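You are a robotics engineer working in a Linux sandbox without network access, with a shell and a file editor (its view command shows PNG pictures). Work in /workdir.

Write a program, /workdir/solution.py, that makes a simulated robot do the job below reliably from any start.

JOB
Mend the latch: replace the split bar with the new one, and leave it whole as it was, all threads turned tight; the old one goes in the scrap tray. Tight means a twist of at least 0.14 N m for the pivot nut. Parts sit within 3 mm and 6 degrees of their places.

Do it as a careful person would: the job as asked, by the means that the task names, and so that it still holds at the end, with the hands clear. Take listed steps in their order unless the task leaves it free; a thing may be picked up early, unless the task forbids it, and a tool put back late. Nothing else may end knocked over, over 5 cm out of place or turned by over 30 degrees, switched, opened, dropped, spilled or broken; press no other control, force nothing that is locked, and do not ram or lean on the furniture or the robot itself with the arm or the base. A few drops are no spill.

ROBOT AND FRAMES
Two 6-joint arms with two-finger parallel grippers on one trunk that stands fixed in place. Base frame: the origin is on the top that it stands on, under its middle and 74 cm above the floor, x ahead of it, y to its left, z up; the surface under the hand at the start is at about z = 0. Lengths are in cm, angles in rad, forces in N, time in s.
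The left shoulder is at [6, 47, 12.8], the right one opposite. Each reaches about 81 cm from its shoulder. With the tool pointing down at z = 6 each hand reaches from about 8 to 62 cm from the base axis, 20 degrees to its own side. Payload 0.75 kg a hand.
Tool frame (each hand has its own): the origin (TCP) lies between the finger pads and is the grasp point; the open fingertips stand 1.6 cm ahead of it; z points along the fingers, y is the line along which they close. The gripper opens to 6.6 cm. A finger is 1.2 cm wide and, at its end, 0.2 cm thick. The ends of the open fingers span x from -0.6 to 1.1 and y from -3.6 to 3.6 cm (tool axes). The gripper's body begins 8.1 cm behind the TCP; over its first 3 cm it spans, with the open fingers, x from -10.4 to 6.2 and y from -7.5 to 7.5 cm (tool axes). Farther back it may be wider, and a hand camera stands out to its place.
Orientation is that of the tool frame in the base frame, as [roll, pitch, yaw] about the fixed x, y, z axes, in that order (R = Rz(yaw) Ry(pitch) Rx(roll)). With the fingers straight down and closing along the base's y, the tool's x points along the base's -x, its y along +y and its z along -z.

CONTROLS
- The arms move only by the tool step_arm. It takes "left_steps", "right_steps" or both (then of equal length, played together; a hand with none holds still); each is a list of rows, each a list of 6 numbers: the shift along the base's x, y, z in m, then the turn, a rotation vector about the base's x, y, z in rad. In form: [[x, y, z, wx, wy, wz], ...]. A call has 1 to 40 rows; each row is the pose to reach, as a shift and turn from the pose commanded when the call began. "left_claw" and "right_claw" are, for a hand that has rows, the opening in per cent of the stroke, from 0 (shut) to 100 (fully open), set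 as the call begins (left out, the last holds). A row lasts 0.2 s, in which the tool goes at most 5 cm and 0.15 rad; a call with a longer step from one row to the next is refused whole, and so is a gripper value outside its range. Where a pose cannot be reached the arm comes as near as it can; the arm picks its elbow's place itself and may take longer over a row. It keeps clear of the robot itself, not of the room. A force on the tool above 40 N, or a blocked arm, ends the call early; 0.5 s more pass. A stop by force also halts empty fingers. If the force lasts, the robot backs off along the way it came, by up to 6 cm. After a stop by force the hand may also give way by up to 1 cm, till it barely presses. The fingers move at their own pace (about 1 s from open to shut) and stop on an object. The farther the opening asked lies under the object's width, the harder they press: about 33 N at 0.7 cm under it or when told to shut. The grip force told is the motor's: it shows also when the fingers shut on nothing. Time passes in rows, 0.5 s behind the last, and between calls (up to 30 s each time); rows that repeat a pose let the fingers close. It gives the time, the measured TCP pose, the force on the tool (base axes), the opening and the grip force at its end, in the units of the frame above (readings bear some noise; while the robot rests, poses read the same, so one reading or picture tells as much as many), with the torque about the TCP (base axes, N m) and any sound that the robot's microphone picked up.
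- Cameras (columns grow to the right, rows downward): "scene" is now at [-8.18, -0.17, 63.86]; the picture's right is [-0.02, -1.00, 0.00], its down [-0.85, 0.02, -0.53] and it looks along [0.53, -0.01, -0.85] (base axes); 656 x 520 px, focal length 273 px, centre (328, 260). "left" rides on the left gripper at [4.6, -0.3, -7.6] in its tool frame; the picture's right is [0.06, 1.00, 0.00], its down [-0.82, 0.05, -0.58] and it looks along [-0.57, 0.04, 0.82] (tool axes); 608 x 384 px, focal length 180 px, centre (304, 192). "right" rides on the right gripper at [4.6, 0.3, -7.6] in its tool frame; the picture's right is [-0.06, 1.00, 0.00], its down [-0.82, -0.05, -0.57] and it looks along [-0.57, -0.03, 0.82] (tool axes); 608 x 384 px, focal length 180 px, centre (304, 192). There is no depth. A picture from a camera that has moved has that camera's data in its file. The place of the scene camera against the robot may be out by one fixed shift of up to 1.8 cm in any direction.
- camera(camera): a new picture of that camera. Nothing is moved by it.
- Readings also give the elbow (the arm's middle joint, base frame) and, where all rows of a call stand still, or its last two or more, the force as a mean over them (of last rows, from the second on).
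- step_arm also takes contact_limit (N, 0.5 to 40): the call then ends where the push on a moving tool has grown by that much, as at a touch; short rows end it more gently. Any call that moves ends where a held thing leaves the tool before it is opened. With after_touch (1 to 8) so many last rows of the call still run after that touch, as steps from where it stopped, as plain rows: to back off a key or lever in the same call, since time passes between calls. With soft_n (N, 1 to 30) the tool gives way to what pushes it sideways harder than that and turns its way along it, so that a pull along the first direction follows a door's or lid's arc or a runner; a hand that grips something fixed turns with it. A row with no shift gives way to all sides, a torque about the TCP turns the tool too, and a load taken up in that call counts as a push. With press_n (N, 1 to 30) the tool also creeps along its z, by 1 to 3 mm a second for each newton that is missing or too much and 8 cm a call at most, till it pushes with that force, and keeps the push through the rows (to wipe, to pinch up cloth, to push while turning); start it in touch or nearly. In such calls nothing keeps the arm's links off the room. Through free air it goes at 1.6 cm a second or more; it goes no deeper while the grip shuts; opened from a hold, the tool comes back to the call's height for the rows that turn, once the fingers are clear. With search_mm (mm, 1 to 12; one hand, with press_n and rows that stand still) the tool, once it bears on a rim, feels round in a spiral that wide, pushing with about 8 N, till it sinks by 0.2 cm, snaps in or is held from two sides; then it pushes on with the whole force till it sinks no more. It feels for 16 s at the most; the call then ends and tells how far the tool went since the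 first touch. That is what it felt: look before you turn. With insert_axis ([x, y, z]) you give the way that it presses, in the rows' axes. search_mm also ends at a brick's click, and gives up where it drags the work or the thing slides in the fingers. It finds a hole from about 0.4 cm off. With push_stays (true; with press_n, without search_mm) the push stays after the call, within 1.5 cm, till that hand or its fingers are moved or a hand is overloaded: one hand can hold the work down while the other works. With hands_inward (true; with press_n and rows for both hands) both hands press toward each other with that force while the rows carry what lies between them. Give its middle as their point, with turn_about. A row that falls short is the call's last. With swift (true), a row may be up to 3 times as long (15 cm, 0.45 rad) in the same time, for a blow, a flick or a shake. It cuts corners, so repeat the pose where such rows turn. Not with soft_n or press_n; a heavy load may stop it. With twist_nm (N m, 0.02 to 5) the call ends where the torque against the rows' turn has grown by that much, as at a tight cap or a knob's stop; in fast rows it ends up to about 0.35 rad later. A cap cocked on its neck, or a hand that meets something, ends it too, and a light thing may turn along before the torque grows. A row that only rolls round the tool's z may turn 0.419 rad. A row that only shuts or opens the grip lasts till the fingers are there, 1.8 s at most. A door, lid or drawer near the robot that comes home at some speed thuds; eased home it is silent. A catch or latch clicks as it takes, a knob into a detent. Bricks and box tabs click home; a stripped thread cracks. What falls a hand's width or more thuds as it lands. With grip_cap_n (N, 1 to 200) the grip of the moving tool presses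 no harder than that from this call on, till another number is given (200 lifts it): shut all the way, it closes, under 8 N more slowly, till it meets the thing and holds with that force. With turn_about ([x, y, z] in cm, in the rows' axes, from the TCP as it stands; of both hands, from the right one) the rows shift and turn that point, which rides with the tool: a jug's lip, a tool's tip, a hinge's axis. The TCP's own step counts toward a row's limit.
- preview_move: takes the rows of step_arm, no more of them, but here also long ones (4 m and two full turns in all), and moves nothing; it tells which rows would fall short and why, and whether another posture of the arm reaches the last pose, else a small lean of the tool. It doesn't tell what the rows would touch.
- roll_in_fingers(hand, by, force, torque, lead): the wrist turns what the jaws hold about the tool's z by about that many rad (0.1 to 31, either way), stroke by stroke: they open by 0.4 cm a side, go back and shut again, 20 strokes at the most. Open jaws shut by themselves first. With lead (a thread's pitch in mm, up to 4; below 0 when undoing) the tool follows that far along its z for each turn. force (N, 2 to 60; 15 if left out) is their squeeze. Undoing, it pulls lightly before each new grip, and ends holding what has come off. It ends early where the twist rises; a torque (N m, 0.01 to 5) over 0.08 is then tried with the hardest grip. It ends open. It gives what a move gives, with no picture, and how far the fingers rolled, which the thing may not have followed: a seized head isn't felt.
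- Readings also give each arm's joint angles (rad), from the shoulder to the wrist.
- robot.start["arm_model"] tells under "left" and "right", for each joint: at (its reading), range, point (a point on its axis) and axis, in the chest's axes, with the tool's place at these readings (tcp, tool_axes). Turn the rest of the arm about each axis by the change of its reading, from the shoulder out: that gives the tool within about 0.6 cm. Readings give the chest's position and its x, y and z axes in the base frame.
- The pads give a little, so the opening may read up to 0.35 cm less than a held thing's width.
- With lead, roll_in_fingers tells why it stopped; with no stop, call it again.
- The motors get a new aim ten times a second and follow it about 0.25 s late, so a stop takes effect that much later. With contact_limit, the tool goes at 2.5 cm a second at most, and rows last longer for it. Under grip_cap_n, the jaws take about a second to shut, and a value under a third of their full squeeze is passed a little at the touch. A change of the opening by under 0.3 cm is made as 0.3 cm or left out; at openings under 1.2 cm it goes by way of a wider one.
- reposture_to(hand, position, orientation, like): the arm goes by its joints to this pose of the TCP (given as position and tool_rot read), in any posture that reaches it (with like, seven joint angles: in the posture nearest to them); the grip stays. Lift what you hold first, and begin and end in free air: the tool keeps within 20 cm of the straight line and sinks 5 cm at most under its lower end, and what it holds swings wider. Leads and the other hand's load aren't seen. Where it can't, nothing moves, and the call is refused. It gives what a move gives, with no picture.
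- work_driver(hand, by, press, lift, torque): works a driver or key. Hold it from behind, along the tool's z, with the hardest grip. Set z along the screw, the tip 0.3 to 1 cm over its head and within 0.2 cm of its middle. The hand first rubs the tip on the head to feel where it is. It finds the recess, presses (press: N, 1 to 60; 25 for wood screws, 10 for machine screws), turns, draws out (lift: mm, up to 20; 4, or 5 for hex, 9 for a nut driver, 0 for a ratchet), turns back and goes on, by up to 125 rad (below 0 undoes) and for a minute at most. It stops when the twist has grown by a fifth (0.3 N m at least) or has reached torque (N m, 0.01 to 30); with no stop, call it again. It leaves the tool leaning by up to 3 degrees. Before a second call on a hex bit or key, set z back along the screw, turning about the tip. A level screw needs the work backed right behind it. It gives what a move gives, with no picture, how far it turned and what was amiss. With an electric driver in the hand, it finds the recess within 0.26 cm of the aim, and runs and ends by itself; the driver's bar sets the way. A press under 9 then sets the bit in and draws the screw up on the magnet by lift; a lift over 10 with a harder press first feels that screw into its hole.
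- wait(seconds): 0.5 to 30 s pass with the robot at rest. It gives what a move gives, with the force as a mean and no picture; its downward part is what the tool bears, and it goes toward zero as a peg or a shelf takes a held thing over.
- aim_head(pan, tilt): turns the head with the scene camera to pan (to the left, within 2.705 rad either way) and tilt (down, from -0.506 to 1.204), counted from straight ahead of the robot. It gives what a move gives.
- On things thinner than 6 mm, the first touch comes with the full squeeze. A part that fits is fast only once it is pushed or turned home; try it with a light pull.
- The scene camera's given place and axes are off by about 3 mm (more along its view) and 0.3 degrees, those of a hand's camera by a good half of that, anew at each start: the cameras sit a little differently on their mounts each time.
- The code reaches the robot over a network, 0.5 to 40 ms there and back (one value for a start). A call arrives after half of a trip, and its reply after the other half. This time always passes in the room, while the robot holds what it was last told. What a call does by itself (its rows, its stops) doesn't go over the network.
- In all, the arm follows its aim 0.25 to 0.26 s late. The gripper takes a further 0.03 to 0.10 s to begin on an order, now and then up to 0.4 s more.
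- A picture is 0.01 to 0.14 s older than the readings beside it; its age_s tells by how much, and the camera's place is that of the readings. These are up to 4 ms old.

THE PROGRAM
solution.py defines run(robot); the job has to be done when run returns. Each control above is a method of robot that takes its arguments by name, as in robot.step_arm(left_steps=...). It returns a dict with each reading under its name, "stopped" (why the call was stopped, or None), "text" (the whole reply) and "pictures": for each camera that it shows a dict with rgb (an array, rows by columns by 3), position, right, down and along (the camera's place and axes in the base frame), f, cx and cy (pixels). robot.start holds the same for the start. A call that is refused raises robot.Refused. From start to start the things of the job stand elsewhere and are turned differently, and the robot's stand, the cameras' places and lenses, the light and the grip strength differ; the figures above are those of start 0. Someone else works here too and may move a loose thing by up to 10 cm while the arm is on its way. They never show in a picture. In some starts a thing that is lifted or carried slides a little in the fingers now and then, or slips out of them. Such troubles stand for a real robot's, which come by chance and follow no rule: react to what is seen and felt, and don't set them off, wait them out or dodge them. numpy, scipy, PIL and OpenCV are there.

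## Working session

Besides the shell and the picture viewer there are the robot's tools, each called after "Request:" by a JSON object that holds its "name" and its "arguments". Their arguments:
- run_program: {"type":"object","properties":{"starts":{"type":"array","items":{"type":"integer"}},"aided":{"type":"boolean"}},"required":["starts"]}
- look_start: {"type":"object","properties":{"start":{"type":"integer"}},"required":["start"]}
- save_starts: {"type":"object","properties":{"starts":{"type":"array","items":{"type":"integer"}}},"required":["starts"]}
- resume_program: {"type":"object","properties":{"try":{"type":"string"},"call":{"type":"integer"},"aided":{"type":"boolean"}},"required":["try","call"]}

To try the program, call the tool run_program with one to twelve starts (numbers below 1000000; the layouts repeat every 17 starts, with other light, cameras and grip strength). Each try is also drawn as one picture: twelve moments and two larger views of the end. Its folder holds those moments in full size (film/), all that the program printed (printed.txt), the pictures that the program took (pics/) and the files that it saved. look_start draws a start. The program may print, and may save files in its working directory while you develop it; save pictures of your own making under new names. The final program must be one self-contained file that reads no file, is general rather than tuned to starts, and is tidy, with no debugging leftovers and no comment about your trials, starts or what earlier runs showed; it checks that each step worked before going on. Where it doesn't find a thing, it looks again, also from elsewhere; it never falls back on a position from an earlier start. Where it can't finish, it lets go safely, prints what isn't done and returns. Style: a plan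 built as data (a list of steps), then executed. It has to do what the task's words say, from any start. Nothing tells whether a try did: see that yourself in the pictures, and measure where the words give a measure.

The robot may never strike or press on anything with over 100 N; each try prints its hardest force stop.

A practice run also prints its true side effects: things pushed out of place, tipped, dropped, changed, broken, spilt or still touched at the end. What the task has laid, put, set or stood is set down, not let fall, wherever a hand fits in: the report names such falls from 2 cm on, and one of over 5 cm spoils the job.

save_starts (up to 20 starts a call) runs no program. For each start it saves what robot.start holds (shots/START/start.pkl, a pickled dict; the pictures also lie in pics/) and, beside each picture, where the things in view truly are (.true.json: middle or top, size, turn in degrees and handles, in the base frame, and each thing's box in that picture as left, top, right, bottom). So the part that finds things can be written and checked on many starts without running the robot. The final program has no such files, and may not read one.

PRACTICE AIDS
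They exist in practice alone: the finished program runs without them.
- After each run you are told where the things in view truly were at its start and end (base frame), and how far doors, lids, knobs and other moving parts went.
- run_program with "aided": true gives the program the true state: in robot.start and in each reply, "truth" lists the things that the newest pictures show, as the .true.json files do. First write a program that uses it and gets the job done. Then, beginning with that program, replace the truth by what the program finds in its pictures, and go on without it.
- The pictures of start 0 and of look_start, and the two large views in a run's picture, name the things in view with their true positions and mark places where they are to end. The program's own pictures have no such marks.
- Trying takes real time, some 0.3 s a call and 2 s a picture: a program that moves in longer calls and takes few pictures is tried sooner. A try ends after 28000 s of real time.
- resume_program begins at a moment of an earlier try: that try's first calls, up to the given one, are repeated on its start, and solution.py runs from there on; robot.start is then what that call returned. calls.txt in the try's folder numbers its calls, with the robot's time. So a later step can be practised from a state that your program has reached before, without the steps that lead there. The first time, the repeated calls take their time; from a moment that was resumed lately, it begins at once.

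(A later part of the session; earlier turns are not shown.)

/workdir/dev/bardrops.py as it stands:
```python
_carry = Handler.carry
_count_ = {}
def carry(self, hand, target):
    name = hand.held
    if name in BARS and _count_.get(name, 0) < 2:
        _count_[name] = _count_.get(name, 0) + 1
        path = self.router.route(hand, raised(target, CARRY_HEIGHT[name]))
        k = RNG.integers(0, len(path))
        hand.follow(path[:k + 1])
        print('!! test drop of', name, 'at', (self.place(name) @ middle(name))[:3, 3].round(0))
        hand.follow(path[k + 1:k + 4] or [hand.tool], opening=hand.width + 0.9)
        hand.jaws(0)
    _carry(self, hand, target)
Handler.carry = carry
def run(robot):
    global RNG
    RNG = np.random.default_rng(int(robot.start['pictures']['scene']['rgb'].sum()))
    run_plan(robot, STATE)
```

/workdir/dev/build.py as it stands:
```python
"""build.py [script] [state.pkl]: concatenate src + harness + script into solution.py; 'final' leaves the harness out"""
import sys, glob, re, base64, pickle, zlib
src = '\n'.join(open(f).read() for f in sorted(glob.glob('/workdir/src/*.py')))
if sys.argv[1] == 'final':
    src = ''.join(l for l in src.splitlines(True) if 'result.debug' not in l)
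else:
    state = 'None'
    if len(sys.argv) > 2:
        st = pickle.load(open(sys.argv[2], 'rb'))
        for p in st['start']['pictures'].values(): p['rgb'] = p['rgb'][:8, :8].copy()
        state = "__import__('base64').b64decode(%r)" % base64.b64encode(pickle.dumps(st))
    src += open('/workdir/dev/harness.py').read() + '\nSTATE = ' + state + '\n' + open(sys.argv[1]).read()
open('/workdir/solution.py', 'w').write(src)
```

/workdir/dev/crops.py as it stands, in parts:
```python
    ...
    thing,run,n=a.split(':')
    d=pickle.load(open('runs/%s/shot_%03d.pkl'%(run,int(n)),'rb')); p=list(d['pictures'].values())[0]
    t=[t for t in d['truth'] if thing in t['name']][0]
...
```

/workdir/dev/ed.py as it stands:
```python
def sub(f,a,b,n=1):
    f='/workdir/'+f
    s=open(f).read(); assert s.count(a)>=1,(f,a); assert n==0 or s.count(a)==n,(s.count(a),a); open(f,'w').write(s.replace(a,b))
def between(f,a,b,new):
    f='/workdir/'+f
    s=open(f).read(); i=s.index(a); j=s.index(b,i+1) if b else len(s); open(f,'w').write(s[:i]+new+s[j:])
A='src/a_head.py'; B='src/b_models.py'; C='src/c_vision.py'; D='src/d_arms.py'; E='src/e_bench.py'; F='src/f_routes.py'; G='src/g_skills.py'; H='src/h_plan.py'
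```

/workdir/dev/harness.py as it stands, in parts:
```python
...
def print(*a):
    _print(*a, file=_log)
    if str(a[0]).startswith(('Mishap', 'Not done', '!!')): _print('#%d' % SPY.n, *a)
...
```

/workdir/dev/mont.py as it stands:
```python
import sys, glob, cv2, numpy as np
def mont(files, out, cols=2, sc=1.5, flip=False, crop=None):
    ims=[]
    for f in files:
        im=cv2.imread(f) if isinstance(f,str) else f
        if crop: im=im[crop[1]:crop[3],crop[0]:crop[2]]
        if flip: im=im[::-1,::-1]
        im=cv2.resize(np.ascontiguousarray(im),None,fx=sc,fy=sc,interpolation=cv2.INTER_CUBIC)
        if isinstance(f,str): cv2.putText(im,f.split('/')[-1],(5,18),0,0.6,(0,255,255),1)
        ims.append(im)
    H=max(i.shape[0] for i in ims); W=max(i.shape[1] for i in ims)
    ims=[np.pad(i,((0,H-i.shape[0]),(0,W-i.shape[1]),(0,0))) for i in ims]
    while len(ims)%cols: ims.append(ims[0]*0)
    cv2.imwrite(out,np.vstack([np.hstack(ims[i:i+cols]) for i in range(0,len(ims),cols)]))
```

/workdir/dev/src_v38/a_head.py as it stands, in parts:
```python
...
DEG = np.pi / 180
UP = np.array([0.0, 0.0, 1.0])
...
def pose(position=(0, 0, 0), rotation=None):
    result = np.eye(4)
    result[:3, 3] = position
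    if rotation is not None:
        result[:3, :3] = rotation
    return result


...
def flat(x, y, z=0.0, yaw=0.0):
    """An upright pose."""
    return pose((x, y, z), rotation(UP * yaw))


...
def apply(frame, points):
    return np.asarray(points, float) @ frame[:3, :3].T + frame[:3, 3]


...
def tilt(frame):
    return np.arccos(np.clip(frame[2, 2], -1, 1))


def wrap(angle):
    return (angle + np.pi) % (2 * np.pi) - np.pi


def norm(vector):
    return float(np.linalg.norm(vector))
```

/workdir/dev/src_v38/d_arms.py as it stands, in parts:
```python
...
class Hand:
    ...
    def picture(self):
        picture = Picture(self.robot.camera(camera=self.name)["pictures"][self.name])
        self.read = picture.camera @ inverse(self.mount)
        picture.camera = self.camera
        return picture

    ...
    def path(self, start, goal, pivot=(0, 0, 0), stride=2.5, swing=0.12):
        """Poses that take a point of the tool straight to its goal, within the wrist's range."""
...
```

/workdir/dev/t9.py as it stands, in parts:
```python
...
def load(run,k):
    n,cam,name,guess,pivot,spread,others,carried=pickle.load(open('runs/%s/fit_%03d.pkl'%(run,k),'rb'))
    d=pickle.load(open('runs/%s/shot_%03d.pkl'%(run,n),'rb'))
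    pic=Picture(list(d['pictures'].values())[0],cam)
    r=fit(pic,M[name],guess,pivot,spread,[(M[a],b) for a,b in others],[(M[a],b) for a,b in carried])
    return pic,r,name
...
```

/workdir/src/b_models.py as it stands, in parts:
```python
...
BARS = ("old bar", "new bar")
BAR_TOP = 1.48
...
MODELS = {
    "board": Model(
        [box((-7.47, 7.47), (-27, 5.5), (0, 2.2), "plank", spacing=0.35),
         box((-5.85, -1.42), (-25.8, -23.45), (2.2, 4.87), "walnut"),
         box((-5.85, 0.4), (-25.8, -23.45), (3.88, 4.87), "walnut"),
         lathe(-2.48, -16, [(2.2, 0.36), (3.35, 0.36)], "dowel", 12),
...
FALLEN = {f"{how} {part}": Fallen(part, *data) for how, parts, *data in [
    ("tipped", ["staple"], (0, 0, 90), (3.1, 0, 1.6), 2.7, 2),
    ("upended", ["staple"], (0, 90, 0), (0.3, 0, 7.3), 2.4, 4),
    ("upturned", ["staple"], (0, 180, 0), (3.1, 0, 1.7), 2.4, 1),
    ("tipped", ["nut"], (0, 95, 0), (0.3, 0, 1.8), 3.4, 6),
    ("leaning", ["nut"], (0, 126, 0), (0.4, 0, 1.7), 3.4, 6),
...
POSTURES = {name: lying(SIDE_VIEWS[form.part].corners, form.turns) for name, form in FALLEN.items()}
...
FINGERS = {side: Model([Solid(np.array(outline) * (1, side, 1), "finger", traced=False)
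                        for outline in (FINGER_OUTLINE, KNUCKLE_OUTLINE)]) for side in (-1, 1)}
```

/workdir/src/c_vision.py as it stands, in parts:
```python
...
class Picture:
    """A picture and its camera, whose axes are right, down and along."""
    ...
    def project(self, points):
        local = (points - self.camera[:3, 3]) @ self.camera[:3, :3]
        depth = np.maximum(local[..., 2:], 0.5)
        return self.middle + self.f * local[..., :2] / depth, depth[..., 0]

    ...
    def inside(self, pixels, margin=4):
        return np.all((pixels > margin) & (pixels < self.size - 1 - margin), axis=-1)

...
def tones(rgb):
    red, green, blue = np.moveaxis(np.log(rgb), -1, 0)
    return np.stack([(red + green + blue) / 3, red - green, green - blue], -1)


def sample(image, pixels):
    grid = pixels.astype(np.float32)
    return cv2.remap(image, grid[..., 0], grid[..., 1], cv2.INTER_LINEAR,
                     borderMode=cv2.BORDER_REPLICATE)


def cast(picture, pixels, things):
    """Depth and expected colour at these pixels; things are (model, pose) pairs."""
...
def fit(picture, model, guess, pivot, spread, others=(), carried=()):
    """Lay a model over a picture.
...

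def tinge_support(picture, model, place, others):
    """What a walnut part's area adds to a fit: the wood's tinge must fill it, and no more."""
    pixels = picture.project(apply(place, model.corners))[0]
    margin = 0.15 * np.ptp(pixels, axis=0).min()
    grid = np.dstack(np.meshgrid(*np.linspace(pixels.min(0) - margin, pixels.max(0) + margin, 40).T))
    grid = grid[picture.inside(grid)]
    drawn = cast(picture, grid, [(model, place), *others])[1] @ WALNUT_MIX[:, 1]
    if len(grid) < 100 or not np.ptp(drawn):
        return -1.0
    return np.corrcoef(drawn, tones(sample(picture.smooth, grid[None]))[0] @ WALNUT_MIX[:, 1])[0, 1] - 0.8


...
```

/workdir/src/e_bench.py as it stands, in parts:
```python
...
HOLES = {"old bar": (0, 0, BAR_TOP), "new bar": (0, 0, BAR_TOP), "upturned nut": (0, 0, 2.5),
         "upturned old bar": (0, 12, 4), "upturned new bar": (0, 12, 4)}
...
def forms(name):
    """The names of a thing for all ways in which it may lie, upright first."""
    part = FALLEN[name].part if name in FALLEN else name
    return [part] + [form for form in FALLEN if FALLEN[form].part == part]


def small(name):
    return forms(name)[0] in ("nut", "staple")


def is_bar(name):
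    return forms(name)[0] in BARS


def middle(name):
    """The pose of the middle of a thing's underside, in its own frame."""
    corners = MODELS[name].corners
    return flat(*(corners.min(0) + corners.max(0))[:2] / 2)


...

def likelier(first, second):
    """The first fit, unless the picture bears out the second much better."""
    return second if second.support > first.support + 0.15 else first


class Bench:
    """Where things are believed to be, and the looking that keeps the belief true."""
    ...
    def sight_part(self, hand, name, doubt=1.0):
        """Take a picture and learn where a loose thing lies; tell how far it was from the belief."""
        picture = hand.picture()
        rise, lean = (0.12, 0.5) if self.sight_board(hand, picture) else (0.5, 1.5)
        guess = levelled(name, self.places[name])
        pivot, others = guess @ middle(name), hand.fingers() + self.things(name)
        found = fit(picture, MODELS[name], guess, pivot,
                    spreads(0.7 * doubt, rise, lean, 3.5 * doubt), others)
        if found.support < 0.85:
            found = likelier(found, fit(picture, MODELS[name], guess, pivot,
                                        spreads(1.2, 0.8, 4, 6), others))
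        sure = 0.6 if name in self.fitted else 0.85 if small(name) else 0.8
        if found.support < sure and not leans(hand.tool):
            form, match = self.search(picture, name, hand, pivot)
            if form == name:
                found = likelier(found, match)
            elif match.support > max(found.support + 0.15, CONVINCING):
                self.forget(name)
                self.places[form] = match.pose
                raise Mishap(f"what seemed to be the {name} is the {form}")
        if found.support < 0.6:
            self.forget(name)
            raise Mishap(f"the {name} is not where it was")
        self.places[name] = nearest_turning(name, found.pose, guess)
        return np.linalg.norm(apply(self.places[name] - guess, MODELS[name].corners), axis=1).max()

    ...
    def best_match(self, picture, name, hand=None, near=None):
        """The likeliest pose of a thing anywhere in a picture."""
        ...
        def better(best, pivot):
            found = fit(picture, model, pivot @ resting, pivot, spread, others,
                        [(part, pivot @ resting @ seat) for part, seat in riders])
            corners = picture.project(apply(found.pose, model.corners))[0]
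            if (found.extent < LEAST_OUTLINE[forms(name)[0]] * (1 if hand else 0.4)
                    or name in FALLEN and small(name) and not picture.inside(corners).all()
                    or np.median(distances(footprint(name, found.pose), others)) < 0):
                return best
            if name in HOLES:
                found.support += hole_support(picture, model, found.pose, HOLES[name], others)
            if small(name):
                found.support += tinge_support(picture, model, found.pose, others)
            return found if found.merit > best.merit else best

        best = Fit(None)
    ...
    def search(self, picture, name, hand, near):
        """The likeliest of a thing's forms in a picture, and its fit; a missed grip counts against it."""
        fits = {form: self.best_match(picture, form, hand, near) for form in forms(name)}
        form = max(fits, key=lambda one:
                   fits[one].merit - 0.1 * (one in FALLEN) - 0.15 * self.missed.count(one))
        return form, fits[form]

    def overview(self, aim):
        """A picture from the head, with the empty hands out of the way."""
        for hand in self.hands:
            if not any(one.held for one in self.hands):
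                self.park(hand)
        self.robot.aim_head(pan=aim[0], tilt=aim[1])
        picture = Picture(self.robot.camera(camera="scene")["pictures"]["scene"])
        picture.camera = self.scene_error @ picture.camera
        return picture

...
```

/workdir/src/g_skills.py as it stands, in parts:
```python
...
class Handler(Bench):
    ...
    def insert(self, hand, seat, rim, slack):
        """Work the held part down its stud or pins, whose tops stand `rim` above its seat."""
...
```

```bash
cd /workdir && cat > dev/bs.py <<'EOF'
"""bs.py RUNPREFIXES [-v]: redo the global search for dropped bars in saved pictures"""
import sys,re,pickle,glob,cv2,time,os,numpy as np
from multiprocessing import Pool
cv2.setNumThreads(1)
exec('\n'.join(open(f).read() for f in sorted(glob.glob(os.environ.get('SRC','src')+'/*.py'))))
if os.environ.get('PATCH'): exec(open(os.environ['PATCH']).read())
M={**MODELS,**FINGERS}
class FH:
    def __init__(s,f): s.f=f
    def fingers(s): return s.f
TN={'old bar':'split bar','new bar':'new bar'}
def setup(run,k):
    n,cam,name,guess,pivot,spread,others,carried=pickle.load(open('%s/fit_%03d.pkl'%(run,k),'rb'))
    d=pickle.load(open('%s/shot_%03d.pkl'%(run,n),'rb')); camname=list(d['pictures'])[0]
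    pic=Picture(d['pictures'][camname],cam); name=name[-7:]
    b=Bench.__new__(Bench); b.hands=[]; b.fitted=set(); b.missed=[]; b.last_seen={}; b.places={a:p for a,p in others if a in MODELS and name not in a}
    fg=[(M[a],p) for a,p in others if a not in MODELS]
    return n,d,camname,pic,name,b,(FH(fg) if fg else None)
def job(a):
    run,k,stud,near=a
    n,d,camname,pic,name,b,h=setup(run,k)
    t=[t for t in d['truth'] if t['name']==TN[name]]
    t0=time.process_time(); rs=[]
    for form in forms(name): rs.append((b.best_match(pic,form,h,flat(*near)),form))
    r,form=max(rs,key=lambda x:x[0].merit-0.1*(x[1] in FALLEN)); dt=time.process_time()-t0
    off=99; vis=False; tt=None; c=None; ty=None; py=None
    if t:
        c=apply(b.places['board'],np.array(t[0]['centre'])-stud); tt=t[0]['tilt']; ty=t[0]['yaw']
        px,dep=pic.project(c[None]); vis=bool(pic.inside(px,20).all())
    pt=0
    if r.pose is not None:
        P=r.pose@POSTURES.get(form,np.eye(4)); pt=tilt(P)/DEG; py=np.arctan2(-P[1,1],-P[0,1])/DEG
        if t: off=norm(apply(P,(0,-12,2))-c)
    return dict(run=run[5:],n=n,k=k,name=name,cam=camname,vis=vis,tt=tt,ty=ty,py=py,form=form,sup=r.support,ext=r.extent,off=off,tilt=pt,dt=dt,c=c,sups=[x[0].support for x in rs],pose=r.pose)
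def jobs(prefixes,per=5):
    out=[]
    for pre in prefixes.split(','):
      for run in sorted(glob.glob('runs/'+pre+'*')):
        log=open(run+'/log.txt').read()
        m=re.search(r'nut\[([^]]*)\]',log); stud=np.array([*map(float,m[1].split(',')[:2]),0])
        left=0; n=0; seen=set()
        for l in log.split('\n'):
            m=re.match(r'#(\d+) ',l)
            if m: n=int(m[1])
            m=re.search(r' p \[([^]]*)\]',l)
            if m: last=np.array(m[1].split(',')[:2],float)
            m=re.match(r'!! test drop of (... bar) at \[([^]]*)\]',l)
            if m: left=per; what=m[1]; near=np.array(m[2].split()[:2],float)
            if 'contact_limit' in l: left=0
            m=re.match(r' +fit(\d+) (?:\S+ )?(... bar) ',l)
            if m and left and m[2]==what and n not in seen:
                seen.add(n); left-=1; out.append((run,int(m[1]),stud,near))
    return out
if __name__=='__main__':
    with Pool() as p: res=p.map(job,jobs(sys.argv[1],int(os.environ.get('PER',4))),1)
    pickle.dump(res,open('/tmp/bs.pkl','wb'))
    def verdict(r):
        if r['sup']<=0.72: return 'missed' if r['vis'] else 'none'
        return 'good' if r['off']<(1.3 if r['cam']!='scene' else 2.5) and abs(r['tt']-r['tilt'])<20 and abs(wrap((r['ty']-r['py'])*DEG))<0.2 else 'WRONG'
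    for r in res:
        v=verdict(r)
        if '-v' in sys.argv or v in ('missed','WRONG'): print('%-6s %s #%d f%d %s at %s t%s y%s: %s sup %s ext %.0f off %.1f t%.0f y%.0f %.0fs'%(v,r['run'][9:],r['n'],r['k'],r['cam'],None if r['c'] is None else r['c'].round(0),r['tt'],r['ty'],r['form'],'/'.join('%.2f'%s for s in r['sups']),r['ext'],r['off'],r['tilt'],r['py'] or 0,r['dt']))
    for c in ('hand','scene'): print(c,{v:sum(verdict(r)==v and (r['cam']=='scene')==(c=='scene') for r in res) for v in ('good','missed','WRONG','none')})
    print('mean s %.1f'%np.mean([r['dt'] for r in res]))
EOF
export OMP_NUM_THREADS=1 OPENBLAS_NUM_THREADS=1; time python3 dev/bs.py 038 -v
```

```text
good   0 #126 f40 right at [18.  1.  2.] t0 y-128.0: old bar sup 0.95/0.35/0.36/1.02 ext 86 off 0.2 t0 y-128 12s
good   0 #128 f46 right at [18.  1.  2.] t0 y-128.0: old bar sup 0.95/0.29/0.32/0.82 ext 104 off 0.2 t0 y-128 13s
good   0 #132 f49 right at [18.  1.  2.] t0 y-128.0: old bar sup 0.98/0.61/0.39/0.99 ext 109 off 0.2 t0 y-129 11s
good   0 #142 f55 right at [24. -4.  3.] t93 y-156.0: right-tipped old bar sup 0.65/0.75/0.92/0.46 ext 140 off 0.1 t92 y-156 17s
good   0 #145 f67 scene at [24. -4.  3.] t93 y-156.0: right-tipped old bar sup 0.53/0.80/0.94/0.37 ext 70 off 0.2 t104 y-156 18s
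good   0 #147 f81 scene at [24. -4.  3.] t93 y-156.0: right-tipped old bar sup 0.55/0.76/0.92/0.39 ext 69 off 0.2 t92 y-156 18s
good   0 #149 f97 scene at [24. -4.  3.] t93 y-156.0: right-tipped old bar sup 0.52/0.79/0.93/0.44 ext 69 off 0.2 t103 y-156 17s
WRONG  12 #134 f42 right at [35. -5.  4.] t90 y-78.0: right-tipped old bar sup 0.42/0.61/0.79/0.34 ext 136 off 2.6 t90 y103 20s
good   12 #137 f58 scene at [35. -5.  4.] t90 y-78.0: right-tipped old bar sup 0.50/0.86/0.95/0.37 ext 73 off 0.2 t90 y-78 16s
good   12 #139 f72 scene at [35. -5.  4.] t90 y-78.0: right-tipped old bar sup 0.45/0.83/0.89/0.37 ext 81 off 1.3 t92 y-75 19s
good   12 #141 f86 scene at [35. -5.  4.] t90 y-78.0: right-tipped old bar sup 0.52/0.83/0.88/0.54 ext 81 off 1.2 t91 y-74 18s
WRONG  16 #136 f53 right at [ 28. -24.   2.] t135 y-85.0: upturned old bar sup 0.74/0.65/0.75/0.87 ext 124 off 0.9 t178 y-85 18s
missed 16 #138 f71 right at [ 28. -24.   2.] t135 y-85.0: upturned old bar sup 0.56/0.51/0.59/0.70 ext 87 off 2.3 t174 y95 18s
WRONG  16 #141 f91 right at [ 28. -24.   2.] t135 y-85.0: upturned old bar sup 0.56/0.43/0.55/0.72 ext 99 off 2.0 t173 y95 17s
WRONG  2 #121 f45 right at [14.  0.  2.] t0 y-110.0: upturned old bar sup 0.92/0.52/0.51/1.04 ext 114 off 1.6 t179 y-110 11s
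WRONG  2 #123 f51 right at [14.  0.  2.] t0 y-110.0: upturned old bar sup 0.89/0.37/0.40/1.03 ext 102 off 3.0 t175 y-110 12s
good   2 #127 f55 right at [14.  0.  2.] t0 y-110.0: old bar sup 0.92/0.36/0.40/0.79 ext 105 off 0.2 t0 y-110 13s
WRONG  2 #137 f60 right at [ 31. -13.   4.] t22 y-161.0: upturned old bar sup 0.81/0.48/0.52/0.93 ext 121 off 1.9 t168 y-162 16s
WRONG  2 #139 f74 right at [ 31. -13.   4.] t22 y-161.0: upturned old bar sup 0.75/0.44/0.43/0.87 ext 147 off 1.8 t173 y-162 15s
missed 2 #141 f90 right at [ 31. -13.   4.] t22 y-161.0: old bar sup 0.70/0.41/0.32/0.71 ext 89 off 0.9 t8 y-162 16s
WRONG  2 #224 f372 left at [32.  7.  7.] t0 y-19.0: upturned new bar sup 0.63/0.52/0.43/0.84 ext 106 off 3.3 t178 y-19 16s
good   2 #227 f386 scene at [32.  7.  7.] t0 y-19.0: new bar sup 0.95/0.51/0.57/0.45 ext 66 off 0.1 t0 y-19 15s
good   2 #229 f394 left at [32.  7.  7.] t0 y-19.0: new bar sup 0.96/0.50/0.25/0.91 ext 96 off 0.6 t2 y-20 13s
good   2 #231 f397 left at [32.  7.  7.] t0 y-19.0: new bar sup 0.92/0.50/0.41/0.93 ext 100 off 0.6 t2 y-20 12s
WRONG  2 #242 f403 left at [25.  5.  2.] t0 y-87.0: upturned new bar sup 0.81/0.47/0.52/0.95 ext 69 off 1.3 t177 y-87 12s
good   2 #244 f415 left at [25.  5.  2.] t0 y-87.0: new bar sup 0.86/0.39/0.39/0.92 ext 88 off 0.1 t2 y-86 11s
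good   2 #246 f419 left at [25.  5.  2.] t0 y-87.0: new bar sup 0.88/0.35/0.33/0.96 ext 99 off 0.2 t2 y-87 13s
good   6 #120 f35 right at [ 34. -34.   1.] t90 y-2.0: left-tipped old bar sup 0.67/0.94/0.84/0.76 ext 83 off 0.2 t93 y-2 15s
good   6 #123 f49 scene at [ 34. -34.   1.] t90 y-2.0: left-tipped old bar sup 0.63/0.87/0.85/0.57 ext 48 off 0.1 t91 y-1 15s
good   6 #125 f57 scene at [ 34. -34.   1.] t90 y-2.0: left-tipped old bar sup 0.60/0.91/0.88/0.51 ext 65 off 0.2 t91 y-1 13s
good   6 #127 f65 scene at [ 34. -34.   1.] t90 y-2.0: left-tipped old bar sup 0.63/0.87/0.83/0.56 ext 38 off 0.1 t90 y-1 17s
WRONG  7 #129 f36 left at [22.  4.  2.] t0 y-92.0: upturned old bar sup 0.84/0.51/0.59/0.98 ext 103 off 1.5 t179 y-92 14s
good   7 #132 f51 right at [22.  4.  2.] t0 y-92.0: old bar sup 0.77/0.48/0.49/0.74 ext 83 off 0.9 t3 y-97 16s
WRONG  7 #135 f53 right at [22.  4.  2.] t0 y-92.0: old bar sup 1.01/0.61/0.51/0.73 ext 113 off 1.6 t3 y-97 15s
good   7 #153 f77 right at [ 33. -13.   4.] t23 y-164.0: old bar sup 0.89/0.51/0.57/0.92 ext 125 off 1.3 t17 y-165 14s
WRONG  7 #155 f90 right at [ 33. -13.   4.] t23 y-164.0: old bar sup 0.76/0.47/0.47/0.83 ext 93 off 1.5 t9 y-164 17s
WRONG  7 #157 f107 right at [ 33. -13.   4.] t23 y-164.0: old bar sup 0.75/0.37/0.41/0.83 ext 138 off 1.4 t10 y-163 17s
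WRONG  7 #200 f189 left at [19. 10.  4.] t12 y147.0: upturned new bar sup 0.71/0.28/0.31/0.93 ext 108 off 1.7 t169 y-33 16s
good   7 #203 f201 scene at [19. 10.  4.] t12 y147.0: new bar sup 0.99/0.66/0.64/0.98 ext 78 off 0.4 t12 y147 16s
WRONG  7 #206 f208 left at [19. 10.  4.] t12 y147.0: upturned new bar sup 0.76/0.00/0.32/0.90 ext 80 off 2.1 t168 y147 18s
good   7 #210 f223 left at [19. 10.  4.] t12 y147.0: new bar sup 0.76/0.35/0.51/0.86 ext 88 off 0.3 t11 y147 17s
WRONG  7 #222 f244 left at [25.  6.  3.] t164 y-152.0: upturned new bar sup 0.70/0.60/0.59/0.89 ext 126 off 1.7 t179 y-153 16s
WRONG  7 #225 f258 scene at [25.  6.  3.] t164 y-152.0: new bar sup 0.91/0.52/0.51/1.00 ext 73 off 2.7 t17 y-152 14s
good   7 #227 f265 left at [25.  6.  3.] t164 y-152.0: upturned new bar sup 0.84/0.40/0.45/1.02 ext 82 off 0.2 t165 y-152 15s
WRONG  7 #229 f282 left at [25.  6.  3.] t164 y-152.0: new bar sup 0.77/0.44/0.54/0.76 ext 89 off 2.7 t14 y-152 17s
missed 8 #132 f40 right at [35. -7.  4.] t90 y-79.0: left-tipped old bar sup 0.59/0.69/0.68/0.51 ext 135 off 0.8 t90 y101 16s
good   8 #135 f52 scene at [35. -7.  4.] t90 y-79.0: right-tipped old bar sup 0.37/0.80/0.84/0.14 ext 62 off 1.4 t92 y-76 19s
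good   8 #137 f64 scene at [35. -7.  4.] t90 y-79.0: right-tipped old bar sup 0.39/0.77/0.83/0.14 ext 69 off 1.6 t92 y-76 19s
good   8 #139 f76 scene at [35. -7.  4.] t90 y-79.0: right-tipped old bar sup 0.36/0.78/0.79/0.20 ext 63 off 1.7 t91 y-76 20s
good   9 #127 f42 left at [22.  7.  2.] t0 y-108.0: old bar sup 0.96/0.48/0.47/0.96 ext 145 off 0.1 t1 y-107 14s
good   9 #130 f47 right at [22.  7.  2.] t0 y-108.0: old bar sup 1.01/0.45/0.60/0.69 ext 117 off 1.1 t2 y-106 15s
WRONG  9 #134 f50 right at [22.  7.  2.] t0 y-108.0: old bar sup 1.00/0.54/0.62/0.56 ext 116 off 1.6 t3 y-106 15s
good   9 #144 f55 right at [25. -2.  2.] t166 y-169.0: upturned old bar sup 0.84/0.55/0.54/1.04 ext 148 off 0.3 t165 y-170 15s
good   9 #146 f71 right at [25. -2.  2.] t166 y-169.0: upturned old bar sup 0.67/0.50/0.58/0.98 ext 148 off 0.4 t166 y-169 15s
WRONG  9 #148 f90 right at [25. -2.  2.] t166 y-169.0: upturned old bar sup 0.71/0.61/0.54/0.91 ext 135 off 1.6 t167 y-169 14s
WRONG  9 #151 f104 scene at [25. -2.  2.] t166 y-169.0: old bar sup 0.78/0.50/0.48/0.63 ext 55 off 0.3 t4 y-170 19s
hand {'good': 18, 'missed': 3, 'WRONG': 19, 'none': 0}
scene {'good': 14, 'missed': 0, 'WRONG': 2, 'none': 0}
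mean s 15.6
real	7m23.579s
user	14m28.168s
sys	0m5.285s
```

```bash
cd /workdir && cat > dev/bv.py <<'EOF'
"""bv.py run:shot ...: show pictures"""
import sys,pickle,cv2,numpy as np
sys.path.insert(0,'dev')
from mont import mont
ims=[]
for a in sys.argv[1:]:
    run,n=a.split(':')
    d=pickle.load(open('runs/%s/shot_%03d.pkl'%(run,int(n)),'rb')); c=list(d['pictures'])[0]
    im=np.ascontiguousarray(d['pictures'][c]['rgb'][...,::-1])
    if c=='scene': im=np.ascontiguousarray(im[100:484,24:632])
    cv2.putText(im,a,(5,18),0,0.6,(0,255,255),1); ims.append(im)
mont(ims,'v/a.png',3,1.0)
EOF
python3 dev/bv.py 038_start9:144 038_start9:146 038_start7:227 038_start7:222 038_start16:136 038_start16:138 038_start2:121 038_start2:137 038_start7:200 038_start12:134 038_start8:132 038_start7:225
```

```text
(no output)
```

View /workdir/v/a.png

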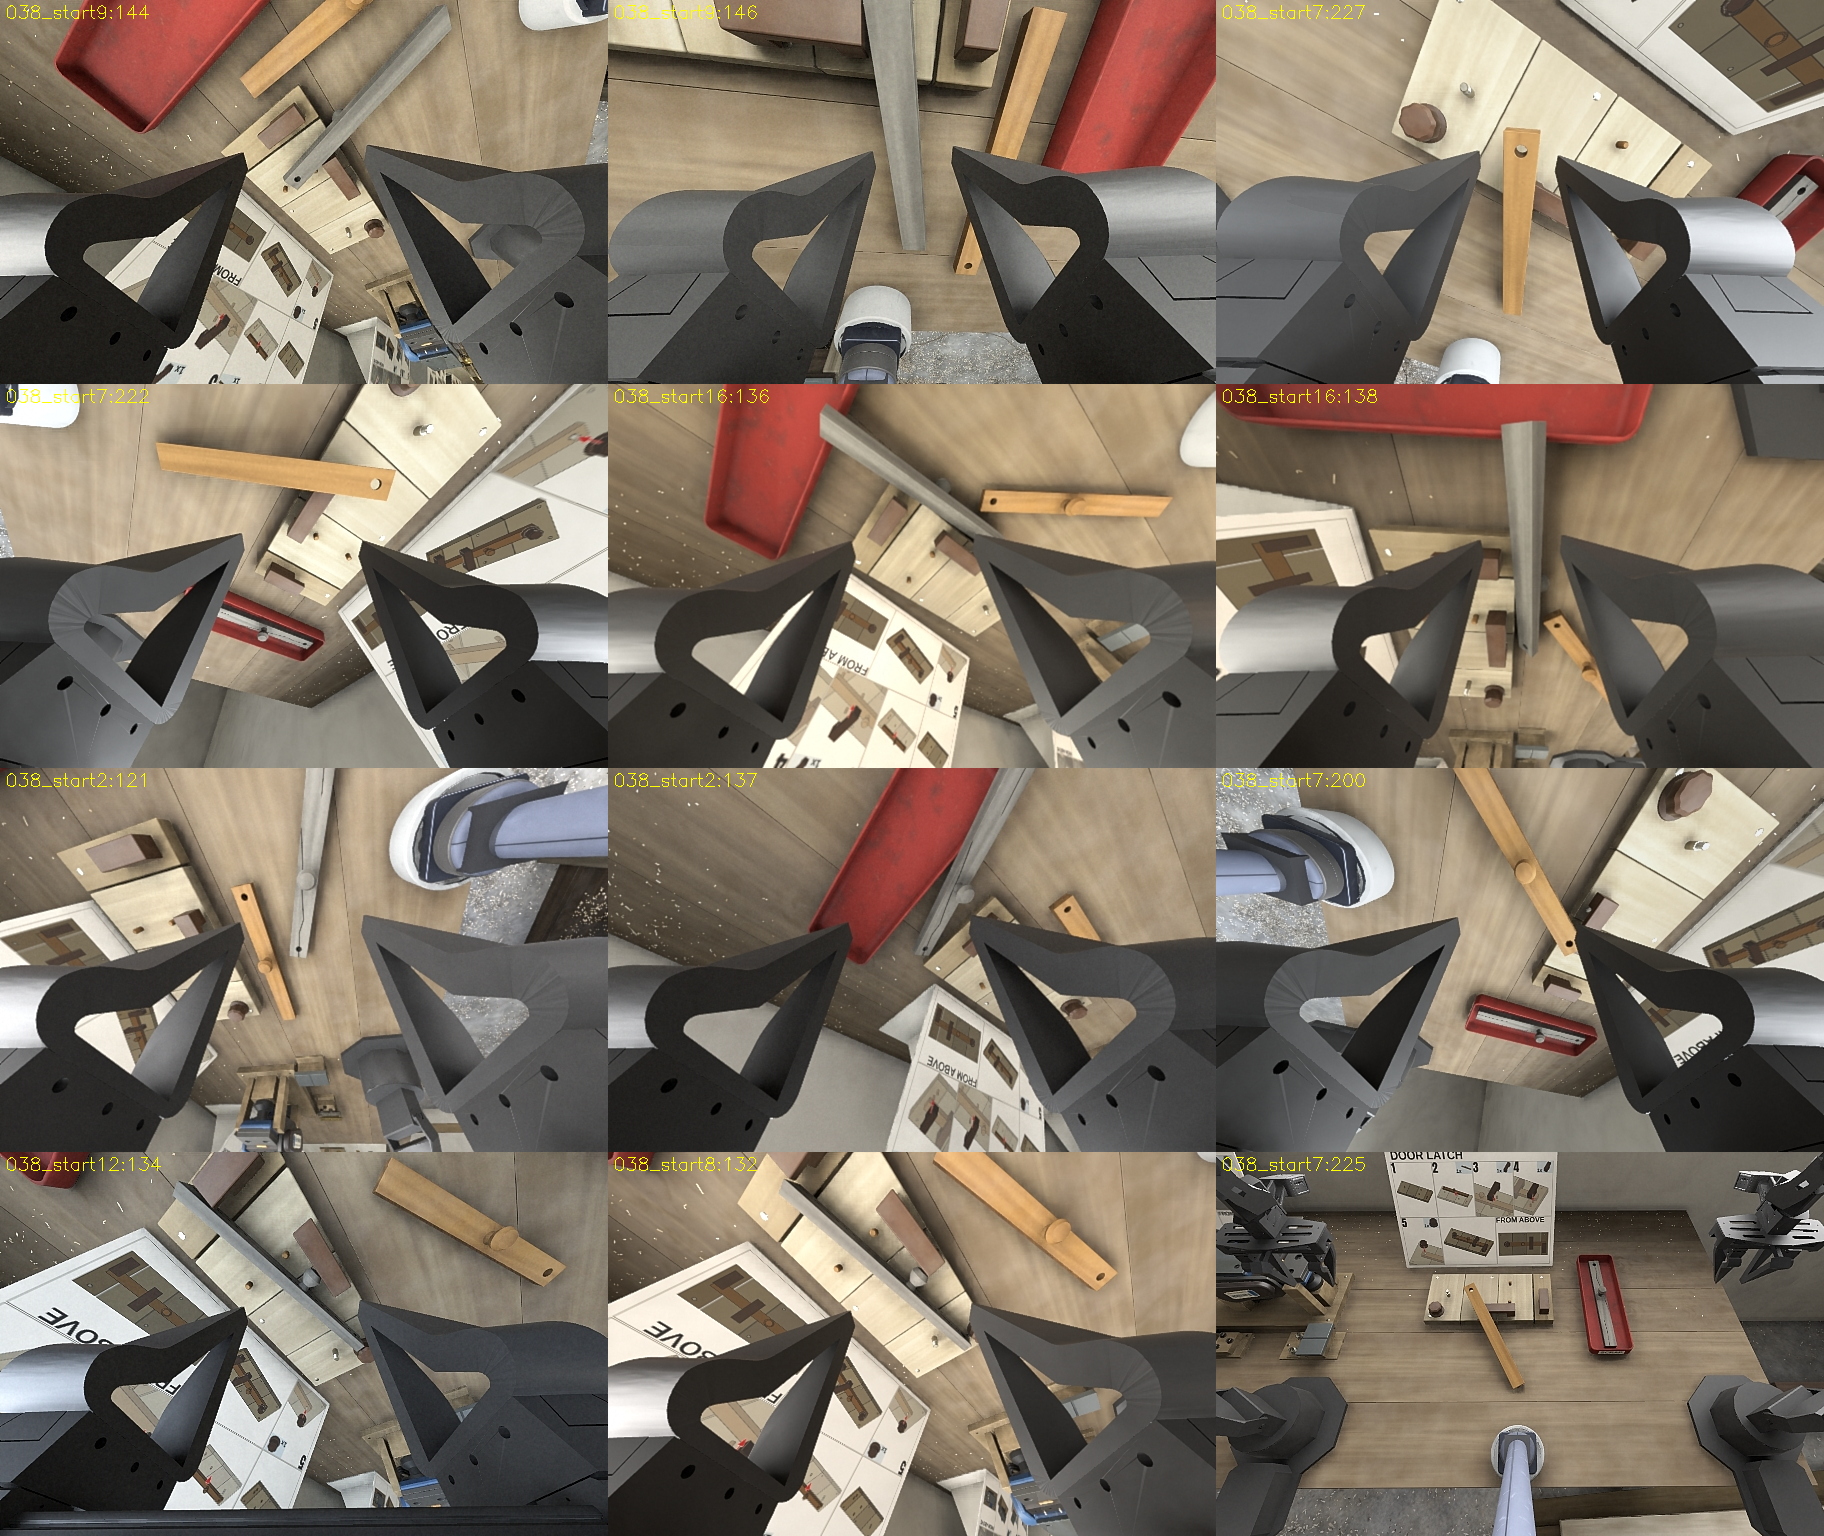

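```bash
cd /workdir && cat > dev/rug.py <<'EOF'
import sys; sys.path.insert(0,'dev')
from bs import *
res=pickle.load(open('/tmp/bs.pkl','rb'))
for r in res:
    if 'tipped' in r['form']: continue
    n,d,camname,pic,name,b,h=setup('runs/'+r['run'],r['k'])
    P=r['pose']@middle(r['form']); top=4.0 if 'upturned' in r['form'] else BAR_TOP
    pts=np.array([[(x,y,top) for y in np.arange(-5,5.1,0.2)] for x in (-0.6,0,0.6)])
    px,dep=pic.project(apply(P,pts))
    light=tones(sample(pic.smooth,px))[...,0]
    m=light.mean(0)
    step=np.abs(m[5:]-m[:-5]).max()
    lanes=np.abs(light[:,5:]-light[:,:-5]).max(1)
    hid=(cast(pic,px.reshape(-1,2),h.fingers())[0]<99).mean() if h else 0
    print('%s #%d %s true %s %s step %.2f lanes %s hid %.2f in %.2f'%(r['run'][9:],r['n'],r['cam'],'UP ' if r['tt']<45 else 'DOWN',r['form'][:4],step,lanes.round(2),hid,pic.inside(px).mean()))
EOF
export OMP_NUM_THREADS=1 OPENBLAS_NUM_THREADS=1; python3 dev/rug.py | sort -k5,5 -k8,8n
```

```text
7 #225 scene true DOWN new  step 0.01 lanes [0.02 0.02 0.02] hid 0.00 in 1.00
16 #141 right true DOWN uptu step 0.02 lanes [0.05 0.05 0.03] hid 0.00 in 1.00
7 #222 left true DOWN uptu step 0.02 lanes [0.03 0.03 0.04] hid 0.00 in 1.00
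7 #227 left true DOWN uptu step 0.02 lanes [0.04 0.03 0.03] hid 0.00 in 1.00
9 #151 scene true DOWN old  step 0.02 lanes [0.03 0.03 0.05] hid 0.00 in 1.00
16 #138 right true DOWN uptu step 0.03 lanes [0.06 0.04 0.04] hid 0.00 in 1.00
7 #229 left true DOWN new  step 0.03 lanes [0.03 0.03 0.02] hid 0.00 in 1.00
9 #144 right true DOWN uptu step 0.03 lanes [0.05 0.04 0.06] hid 0.00 in 1.00
9 #146 right true DOWN uptu step 0.03 lanes [0.05 0.04 0.06] hid 0.00 in 1.00
9 #148 right true DOWN uptu step 0.03 lanes [0.04 0.04 0.05] hid 0.00 in 1.00
16 #136 right true DOWN uptu step 0.04 lanes [0.06 0.05 0.06] hid 0.00 in 1.00
2 #121 right true UP  uptu step 0.17 lanes [0.32 0.18 0.24] hid 0.00 in 1.00
2 #137 right true UP  uptu step 0.23 lanes [0.41 0.31 0.24] hid 0.00 in 1.00
2 #242 left true UP  uptu step 0.29 lanes [0.42 0.33 0.27] hid 0.00 in 1.00
9 #127 left true UP  old  step 0.29 lanes [0.64 0.49 0.24] hid 0.00 in 1.00
2 #123 right true UP  uptu step 0.30 lanes [0.34 0.33 0.34] hid 0.00 in 1.00
0 #126 right true UP  old  step 0.33 lanes [0.4  0.3  0.28] hid 0.00 in 1.00
2 #127 right true UP  old  step 0.33 lanes [0.37 0.34 0.31] hid 0.00 in 1.00
7 #129 left true UP  uptu step 0.34 lanes [0.55 0.4  0.38] hid 0.00 in 0.99
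2 #139 right true UP  uptu step 0.36 lanes [0.77 0.26 0.36] hid 0.00 in 1.00
2 #141 right true UP  old  step 0.36 lanes [0.73 0.43 0.36] hid 0.00 in 1.00
2 #224 left true UP  uptu step 0.36 lanes [0.42 0.49 0.25] hid 0.00 in 1.00
2 #227 scene true UP  new  step 0.41 lanes [0.27 0.41 0.58] hid 0.00 in 1.00
7 #155 right true UP  old  step 0.41 lanes [1.02 0.27 0.45] hid 0.00 in 1.00
0 #128 right true UP  old  step 0.42 lanes [0.5  0.57 0.28] hid 0.00 in 1.00
7 #206 left true UP  uptu step 0.42 lanes [0.35 0.51 0.44] hid 0.00 in 1.00
2 #244 left true UP  new  step 0.44 lanes [0.53 0.77 0.35] hid 0.00 in 1.00
0 #132 right true UP  old  step 0.45 lanes [0.53 0.6  0.33] hid 0.00 in 1.00
7 #153 right true UP  old  step 0.45 lanes [0.6  0.53 0.27] hid 0.00 in 1.00
7 #200 left true UP  uptu step 0.45 lanes [0.58 0.63 0.33] hid 0.00 in 1.00
7 #157 right true UP  old  step 0.46 lanes [1.07 0.49 0.53] hid 0.00 in 1.00
7 #210 left true UP  new  step 0.48 lanes [0.39 0.6  0.58] hid 0.00 in 1.00
7 #203 scene true UP  new  step 0.50 lanes [0.58 0.74 0.42] hid 0.00 in 1.00
9 #134 right true UP  old  step 0.57 lanes [0.92 0.77 0.38] hid 0.00 in 1.00
2 #231 left true UP  new  step 0.58 lanes [0.52 0.74 0.68] hid 0.00 in 1.00
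2 #246 left true UP  new  step 0.59 lanes [0.54 0.94 0.69] hid 0.00 in 1.00
9 #130 right true UP  old  step 0.59 lanes [0.91 0.71 0.52] hid 0.00 in 1.00
2 #229 left true UP  new  step 0.60 lanes [0.49 0.7  0.69] hid 0.00 in 1.00
7 #132 right true UP  old  step 0.65 lanes [0.99 0.7  0.32] hid 0.00 in 1.00
7 #135 right true UP  old  step 0.66 lanes [0.89 0.87 0.44] hid 0.00 in 1.00
```

```bash
cd /workdir && python3 - <<'EOF'
import sys; sys.path.insert(0,'dev')
from ed import *
sub(C,'''def tinge_support(''','''def is_plain(picture, spot, others):
    """Whether a bar's upper face is in view about this spot, and shows no knob there."""
    lanes = [(x, y, 0) for x in (-0.6, 0, 0.6) for y in np.linspace(-5, 5, 51)]
    pixels, depth = picture.project(apply(spot, lanes))
    if np.any(cast(picture, pixels, others)[0] < depth - 2) or not picture.inside(pixels).all():
        return False
    light = tones(sample(picture.smooth, pixels.reshape(3, -1, 2)))[..., 0].mean(0)
    return np.abs(light[5:] - light[:-5]).max() < 0.09


def tinge_support(''')
sub(E,'''def likelier(''','''def wrong_side_up(picture, name, place, others):
    """Whether a bar shows its knob where it should not, or the other way round."""
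    if not is_bar(name) or name not in HOLES:
        return False
    return is_plain(picture, place @ middle(name) @ pose(UP * HOLES[name][2]), others) != (name in FALLEN)


def likelier(''')
sub(E,'''            if small(name):
                found.support += tinge_support(picture, model, found.pose, others)
''','''            if small(name):
                found.support += tinge_support(picture, model, found.pose, others)
            found.support -= 0.3 * wrong_side_up(picture, name, found.pose, others)
''')
between(E,'''        fits = {form: self.best_match(picture, form''','''    def overview''','''        worth, best = -np.inf, None
        for form in forms(name):
            found = self.best_match(picture, form, hand, near)
            merit = found.merit - 0.1 * (form in FALLEN) - 0.15 * self.missed.count(form)
            if merit > worth:
                worth, best = merit, (form, found)
            if is_bar(name) and worth > 0.85:
                break
        return best

''')
sub(E,'''        sure = 0.6 if name in self.fitted''','''        if name in BARS and name not in self.fitted:
            found.support -= 0.3 * wrong_side_up(picture, name, found.pose, others)
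        sure = 0.6 if name in self.fitted''')
sub('dev/bs.py','''    for form in forms(name): rs.append((b.best_match(pic,form,h,flat(*near)),form))
    r,form=max(rs,key=lambda x:x[0].merit-0.1*(x[1] in FALLEN)); dt=time.process_time()-t0''','''    bm=b.best_match
    def rec(*a):
        r=bm(*a); rs.append((r,a[1])); return r
    b.best_match=rec
    form,r=b.search(pic,name,h,flat(*near)); dt=time.process_time()-t0''')
EOF
export OMP_NUM_THREADS=1 OPENBLAS_NUM_THREADS=1; time python3 dev/bs.py 038
```

```text
WRONG  12 #134 f42 right at [35. -5.  4.] t90 y-78.0: right-tipped old bar sup 0.42/0.61/0.79/0.04 ext 136 off 2.6 t90 y103 20s
WRONG  16 #136 f53 right at [ 28. -24.   2.] t135 y-85.0: upturned old bar sup 0.62/0.65/0.75/0.87 ext 124 off 0.9 t178 y-85 21s
missed 16 #138 f71 right at [ 28. -24.   2.] t135 y-85.0: upturned old bar sup 0.26/0.51/0.59/0.70 ext 87 off 2.3 t174 y95 25s
WRONG  16 #141 f91 right at [ 28. -24.   2.] t135 y-85.0: upturned old bar sup 0.26/0.43/0.55/0.72 ext 99 off 2.0 t173 y95 20s
WRONG  2 #137 f60 right at [ 31. -13.   4.] t22 y-161.0: old bar sup 0.81/0.48/0.52/0.63 ext 113 off 1.4 t16 y-162 21s
WRONG  2 #139 f74 right at [ 31. -13.   4.] t22 y-161.0: old bar sup 0.75/0.44/0.43/0.57 ext 137 off 1.3 t8 y-162 22s
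missed 2 #141 f90 right at [ 31. -13.   4.] t22 y-161.0: old bar sup 0.70/0.41/0.32/0.41 ext 89 off 0.9 t8 y-162 23s
missed 2 #224 f372 left at [32.  7.  7.] t0 y-19.0: new bar sup 0.63/0.52/0.43/0.54 ext 101 off 2.0 t11 y-20 25s
WRONG  7 #135 f53 right at [22.  4.  2.] t0 y-92.0: old bar sup 1.01 ext 113 off 1.6 t3 y-97 3s
WRONG  7 #155 f90 right at [ 33. -13.   4.] t23 y-164.0: old bar sup 0.76/0.47/0.47/0.53 ext 93 off 1.5 t9 y-164 20s
WRONG  7 #157 f107 right at [ 33. -13.   4.] t23 y-164.0: old bar sup 0.75/0.37/0.41/0.53 ext 138 off 1.4 t10 y-163 17s
missed 7 #200 f189 left at [19. 10.  4.] t12 y147.0: new bar sup 0.71/0.28/0.31/0.63 ext 92 off 3.3 t10 y-33 17s
WRONG  7 #222 f244 left at [25.  6.  3.] t164 y-152.0: upturned new bar sup 0.40/0.60/0.59/0.89 ext 126 off 1.7 t179 y-153 18s
missed 8 #132 f40 right at [35. -7.  4.] t90 y-79.0: left-tipped old bar sup 0.59/0.69/0.68/0.51 ext 135 off 0.8 t90 y101 16s
WRONG  9 #134 f50 right at [22.  7.  2.] t0 y-108.0: old bar sup 1.00 ext 116 off 1.6 t3 y-106 2s
WRONG  9 #148 f90 right at [25. -2.  2.] t166 y-169.0: upturned old bar sup 0.60/0.61/0.54/0.91 ext 135 off 1.6 t167 y-169 14s
missed 9 #151 f104 scene at [25. -2.  2.] t166 y-169.0: upturned old bar sup 0.48/0.50/0.48/0.63 ext 74 off 0.9 t176 y-170 18s
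hand {'good': 24, 'missed': 5, 'WRONG': 11, 'none': 0}
scene {'good': 15, 'missed': 1, 'WRONG': 0, 'none': 0}
mean s 13.7
real	6m34.755s
user	12m44.020s
sys	0m4.380s
```

```bash
cd /workdir && export OMP_NUM_THREADS=1 OPENBLAS_NUM_THREADS=1; timeout 550 python3 dev/t7.py 2>&1 | tail -20 | cut -c1-200; python3 dev/build.py dev/bardrops.py
```

```text
12 [37.7  8. ] new (15,4,33°)
    staple r g-0/0 roll -0.9>0.6 ->(32,-5,90°) n22 crowd 0.0 strain 0.33 [0.0s 0.1s]
    old bar l g0/-90 roll -0.7>-0.2 ->(14,-16,0°) n15 crowd 0.0 strain 0.54 [0.4s 0.1s] | r g13/90 roll 0.3>-0.5 ->(37,-32,-90°) n17 crowd 0.0 strain 0.00 [0.0s 0.1s]
    new bar l g0/-90 roll 0.5>-0.6 ->(39,-4,6°) n17 crowd 0.0 strain 0.37 [0.0s 0.1s]
13 [37.7 18. ] new (18,14,141°)
    staple l g-0/0 roll 0.9>-0.6 ->(32,5,-90°) n15 crowd 0.0 strain 0.90 [0.0s 0.1s]
    old bar l g0/-90 roll -0.8>-0.8 ->(20,0,-20°) n13 crowd 0.0 strain 0.00 [0.4s 0.1s] | r g13/90 roll -0.1>-0.7 ->(37,-22,-90°) n17 crowd 0.0 strain 0.06 [0.0s 0.1s]
    new bar l g0/-90 roll 2.3>-0.7 ->(39,6,6°) n26 crowd 0.0 strain 0.00 [0.0s 0.2s]
14 [37.7 18. ] new (20,4,159°)
    staple l g-0/0 roll 0.9>-0.6 ->(32,5,-90°) n15 crowd 0.0 strain 0.90 [0.0s 0.1s]
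    old bar l g0/-90 roll -0.8>-0.7 ->(14,4,-20°) n15 crowd 0.0 strain 0.00 [0.4s 0.1s] | r g13/90 roll -0.2>-0.7 ->(37,-22,-90°) n20 crowd 0.0 strain 0.37 [0.0s 0.2s]
    new bar l g0/-90 roll 2.6>-0.7 ->(39,6,6°) n26 crowd 0.0 strain 0.87 [0.0s 0.2s]
15 [37.7 18. ] new (19,13,36°)
    staple l g-0/0 roll 0.9>-0.6 ->(32,5,-90°) n15 crowd 0.0 strain 0.90 [0.0s 0.1s]
    old bar l g0/-90 roll -0.8>0.2 ->(14,0,20°) n16 crowd 0.0 strain 0.00 [0.4s 0.1s] | r g13/90 roll 0.5>-0.7 ->(37,-22,-90°) n19 crowd 0.0 strain 0.00 [0.0s 0.2s]
    new bar l g0/-90 roll 0.4>-0.7 ->(39,6,6°) n15 crowd 0.0 strain 0.00 [0.0s 0.1s]
16 [37.7 -2. ] new (17,-6,-142°)
    staple r g-0/0 roll -0.7>0.7 ->(32,-15,90°) n22 crowd 0.0 strain 0.00 [0.0s 0.1s]
    old bar r g0/-90 roll -2.5>-0.3 ->(37,-42,90°) n25 crowd 0.0 strain 0.84 [0.0s 0.2s]
    new bar r g0/-90 roll 1.2>-2.4 ->(39,-14,6°) n35 crowd 0.0 strain 0.85 [0.0s 0.2s]
```

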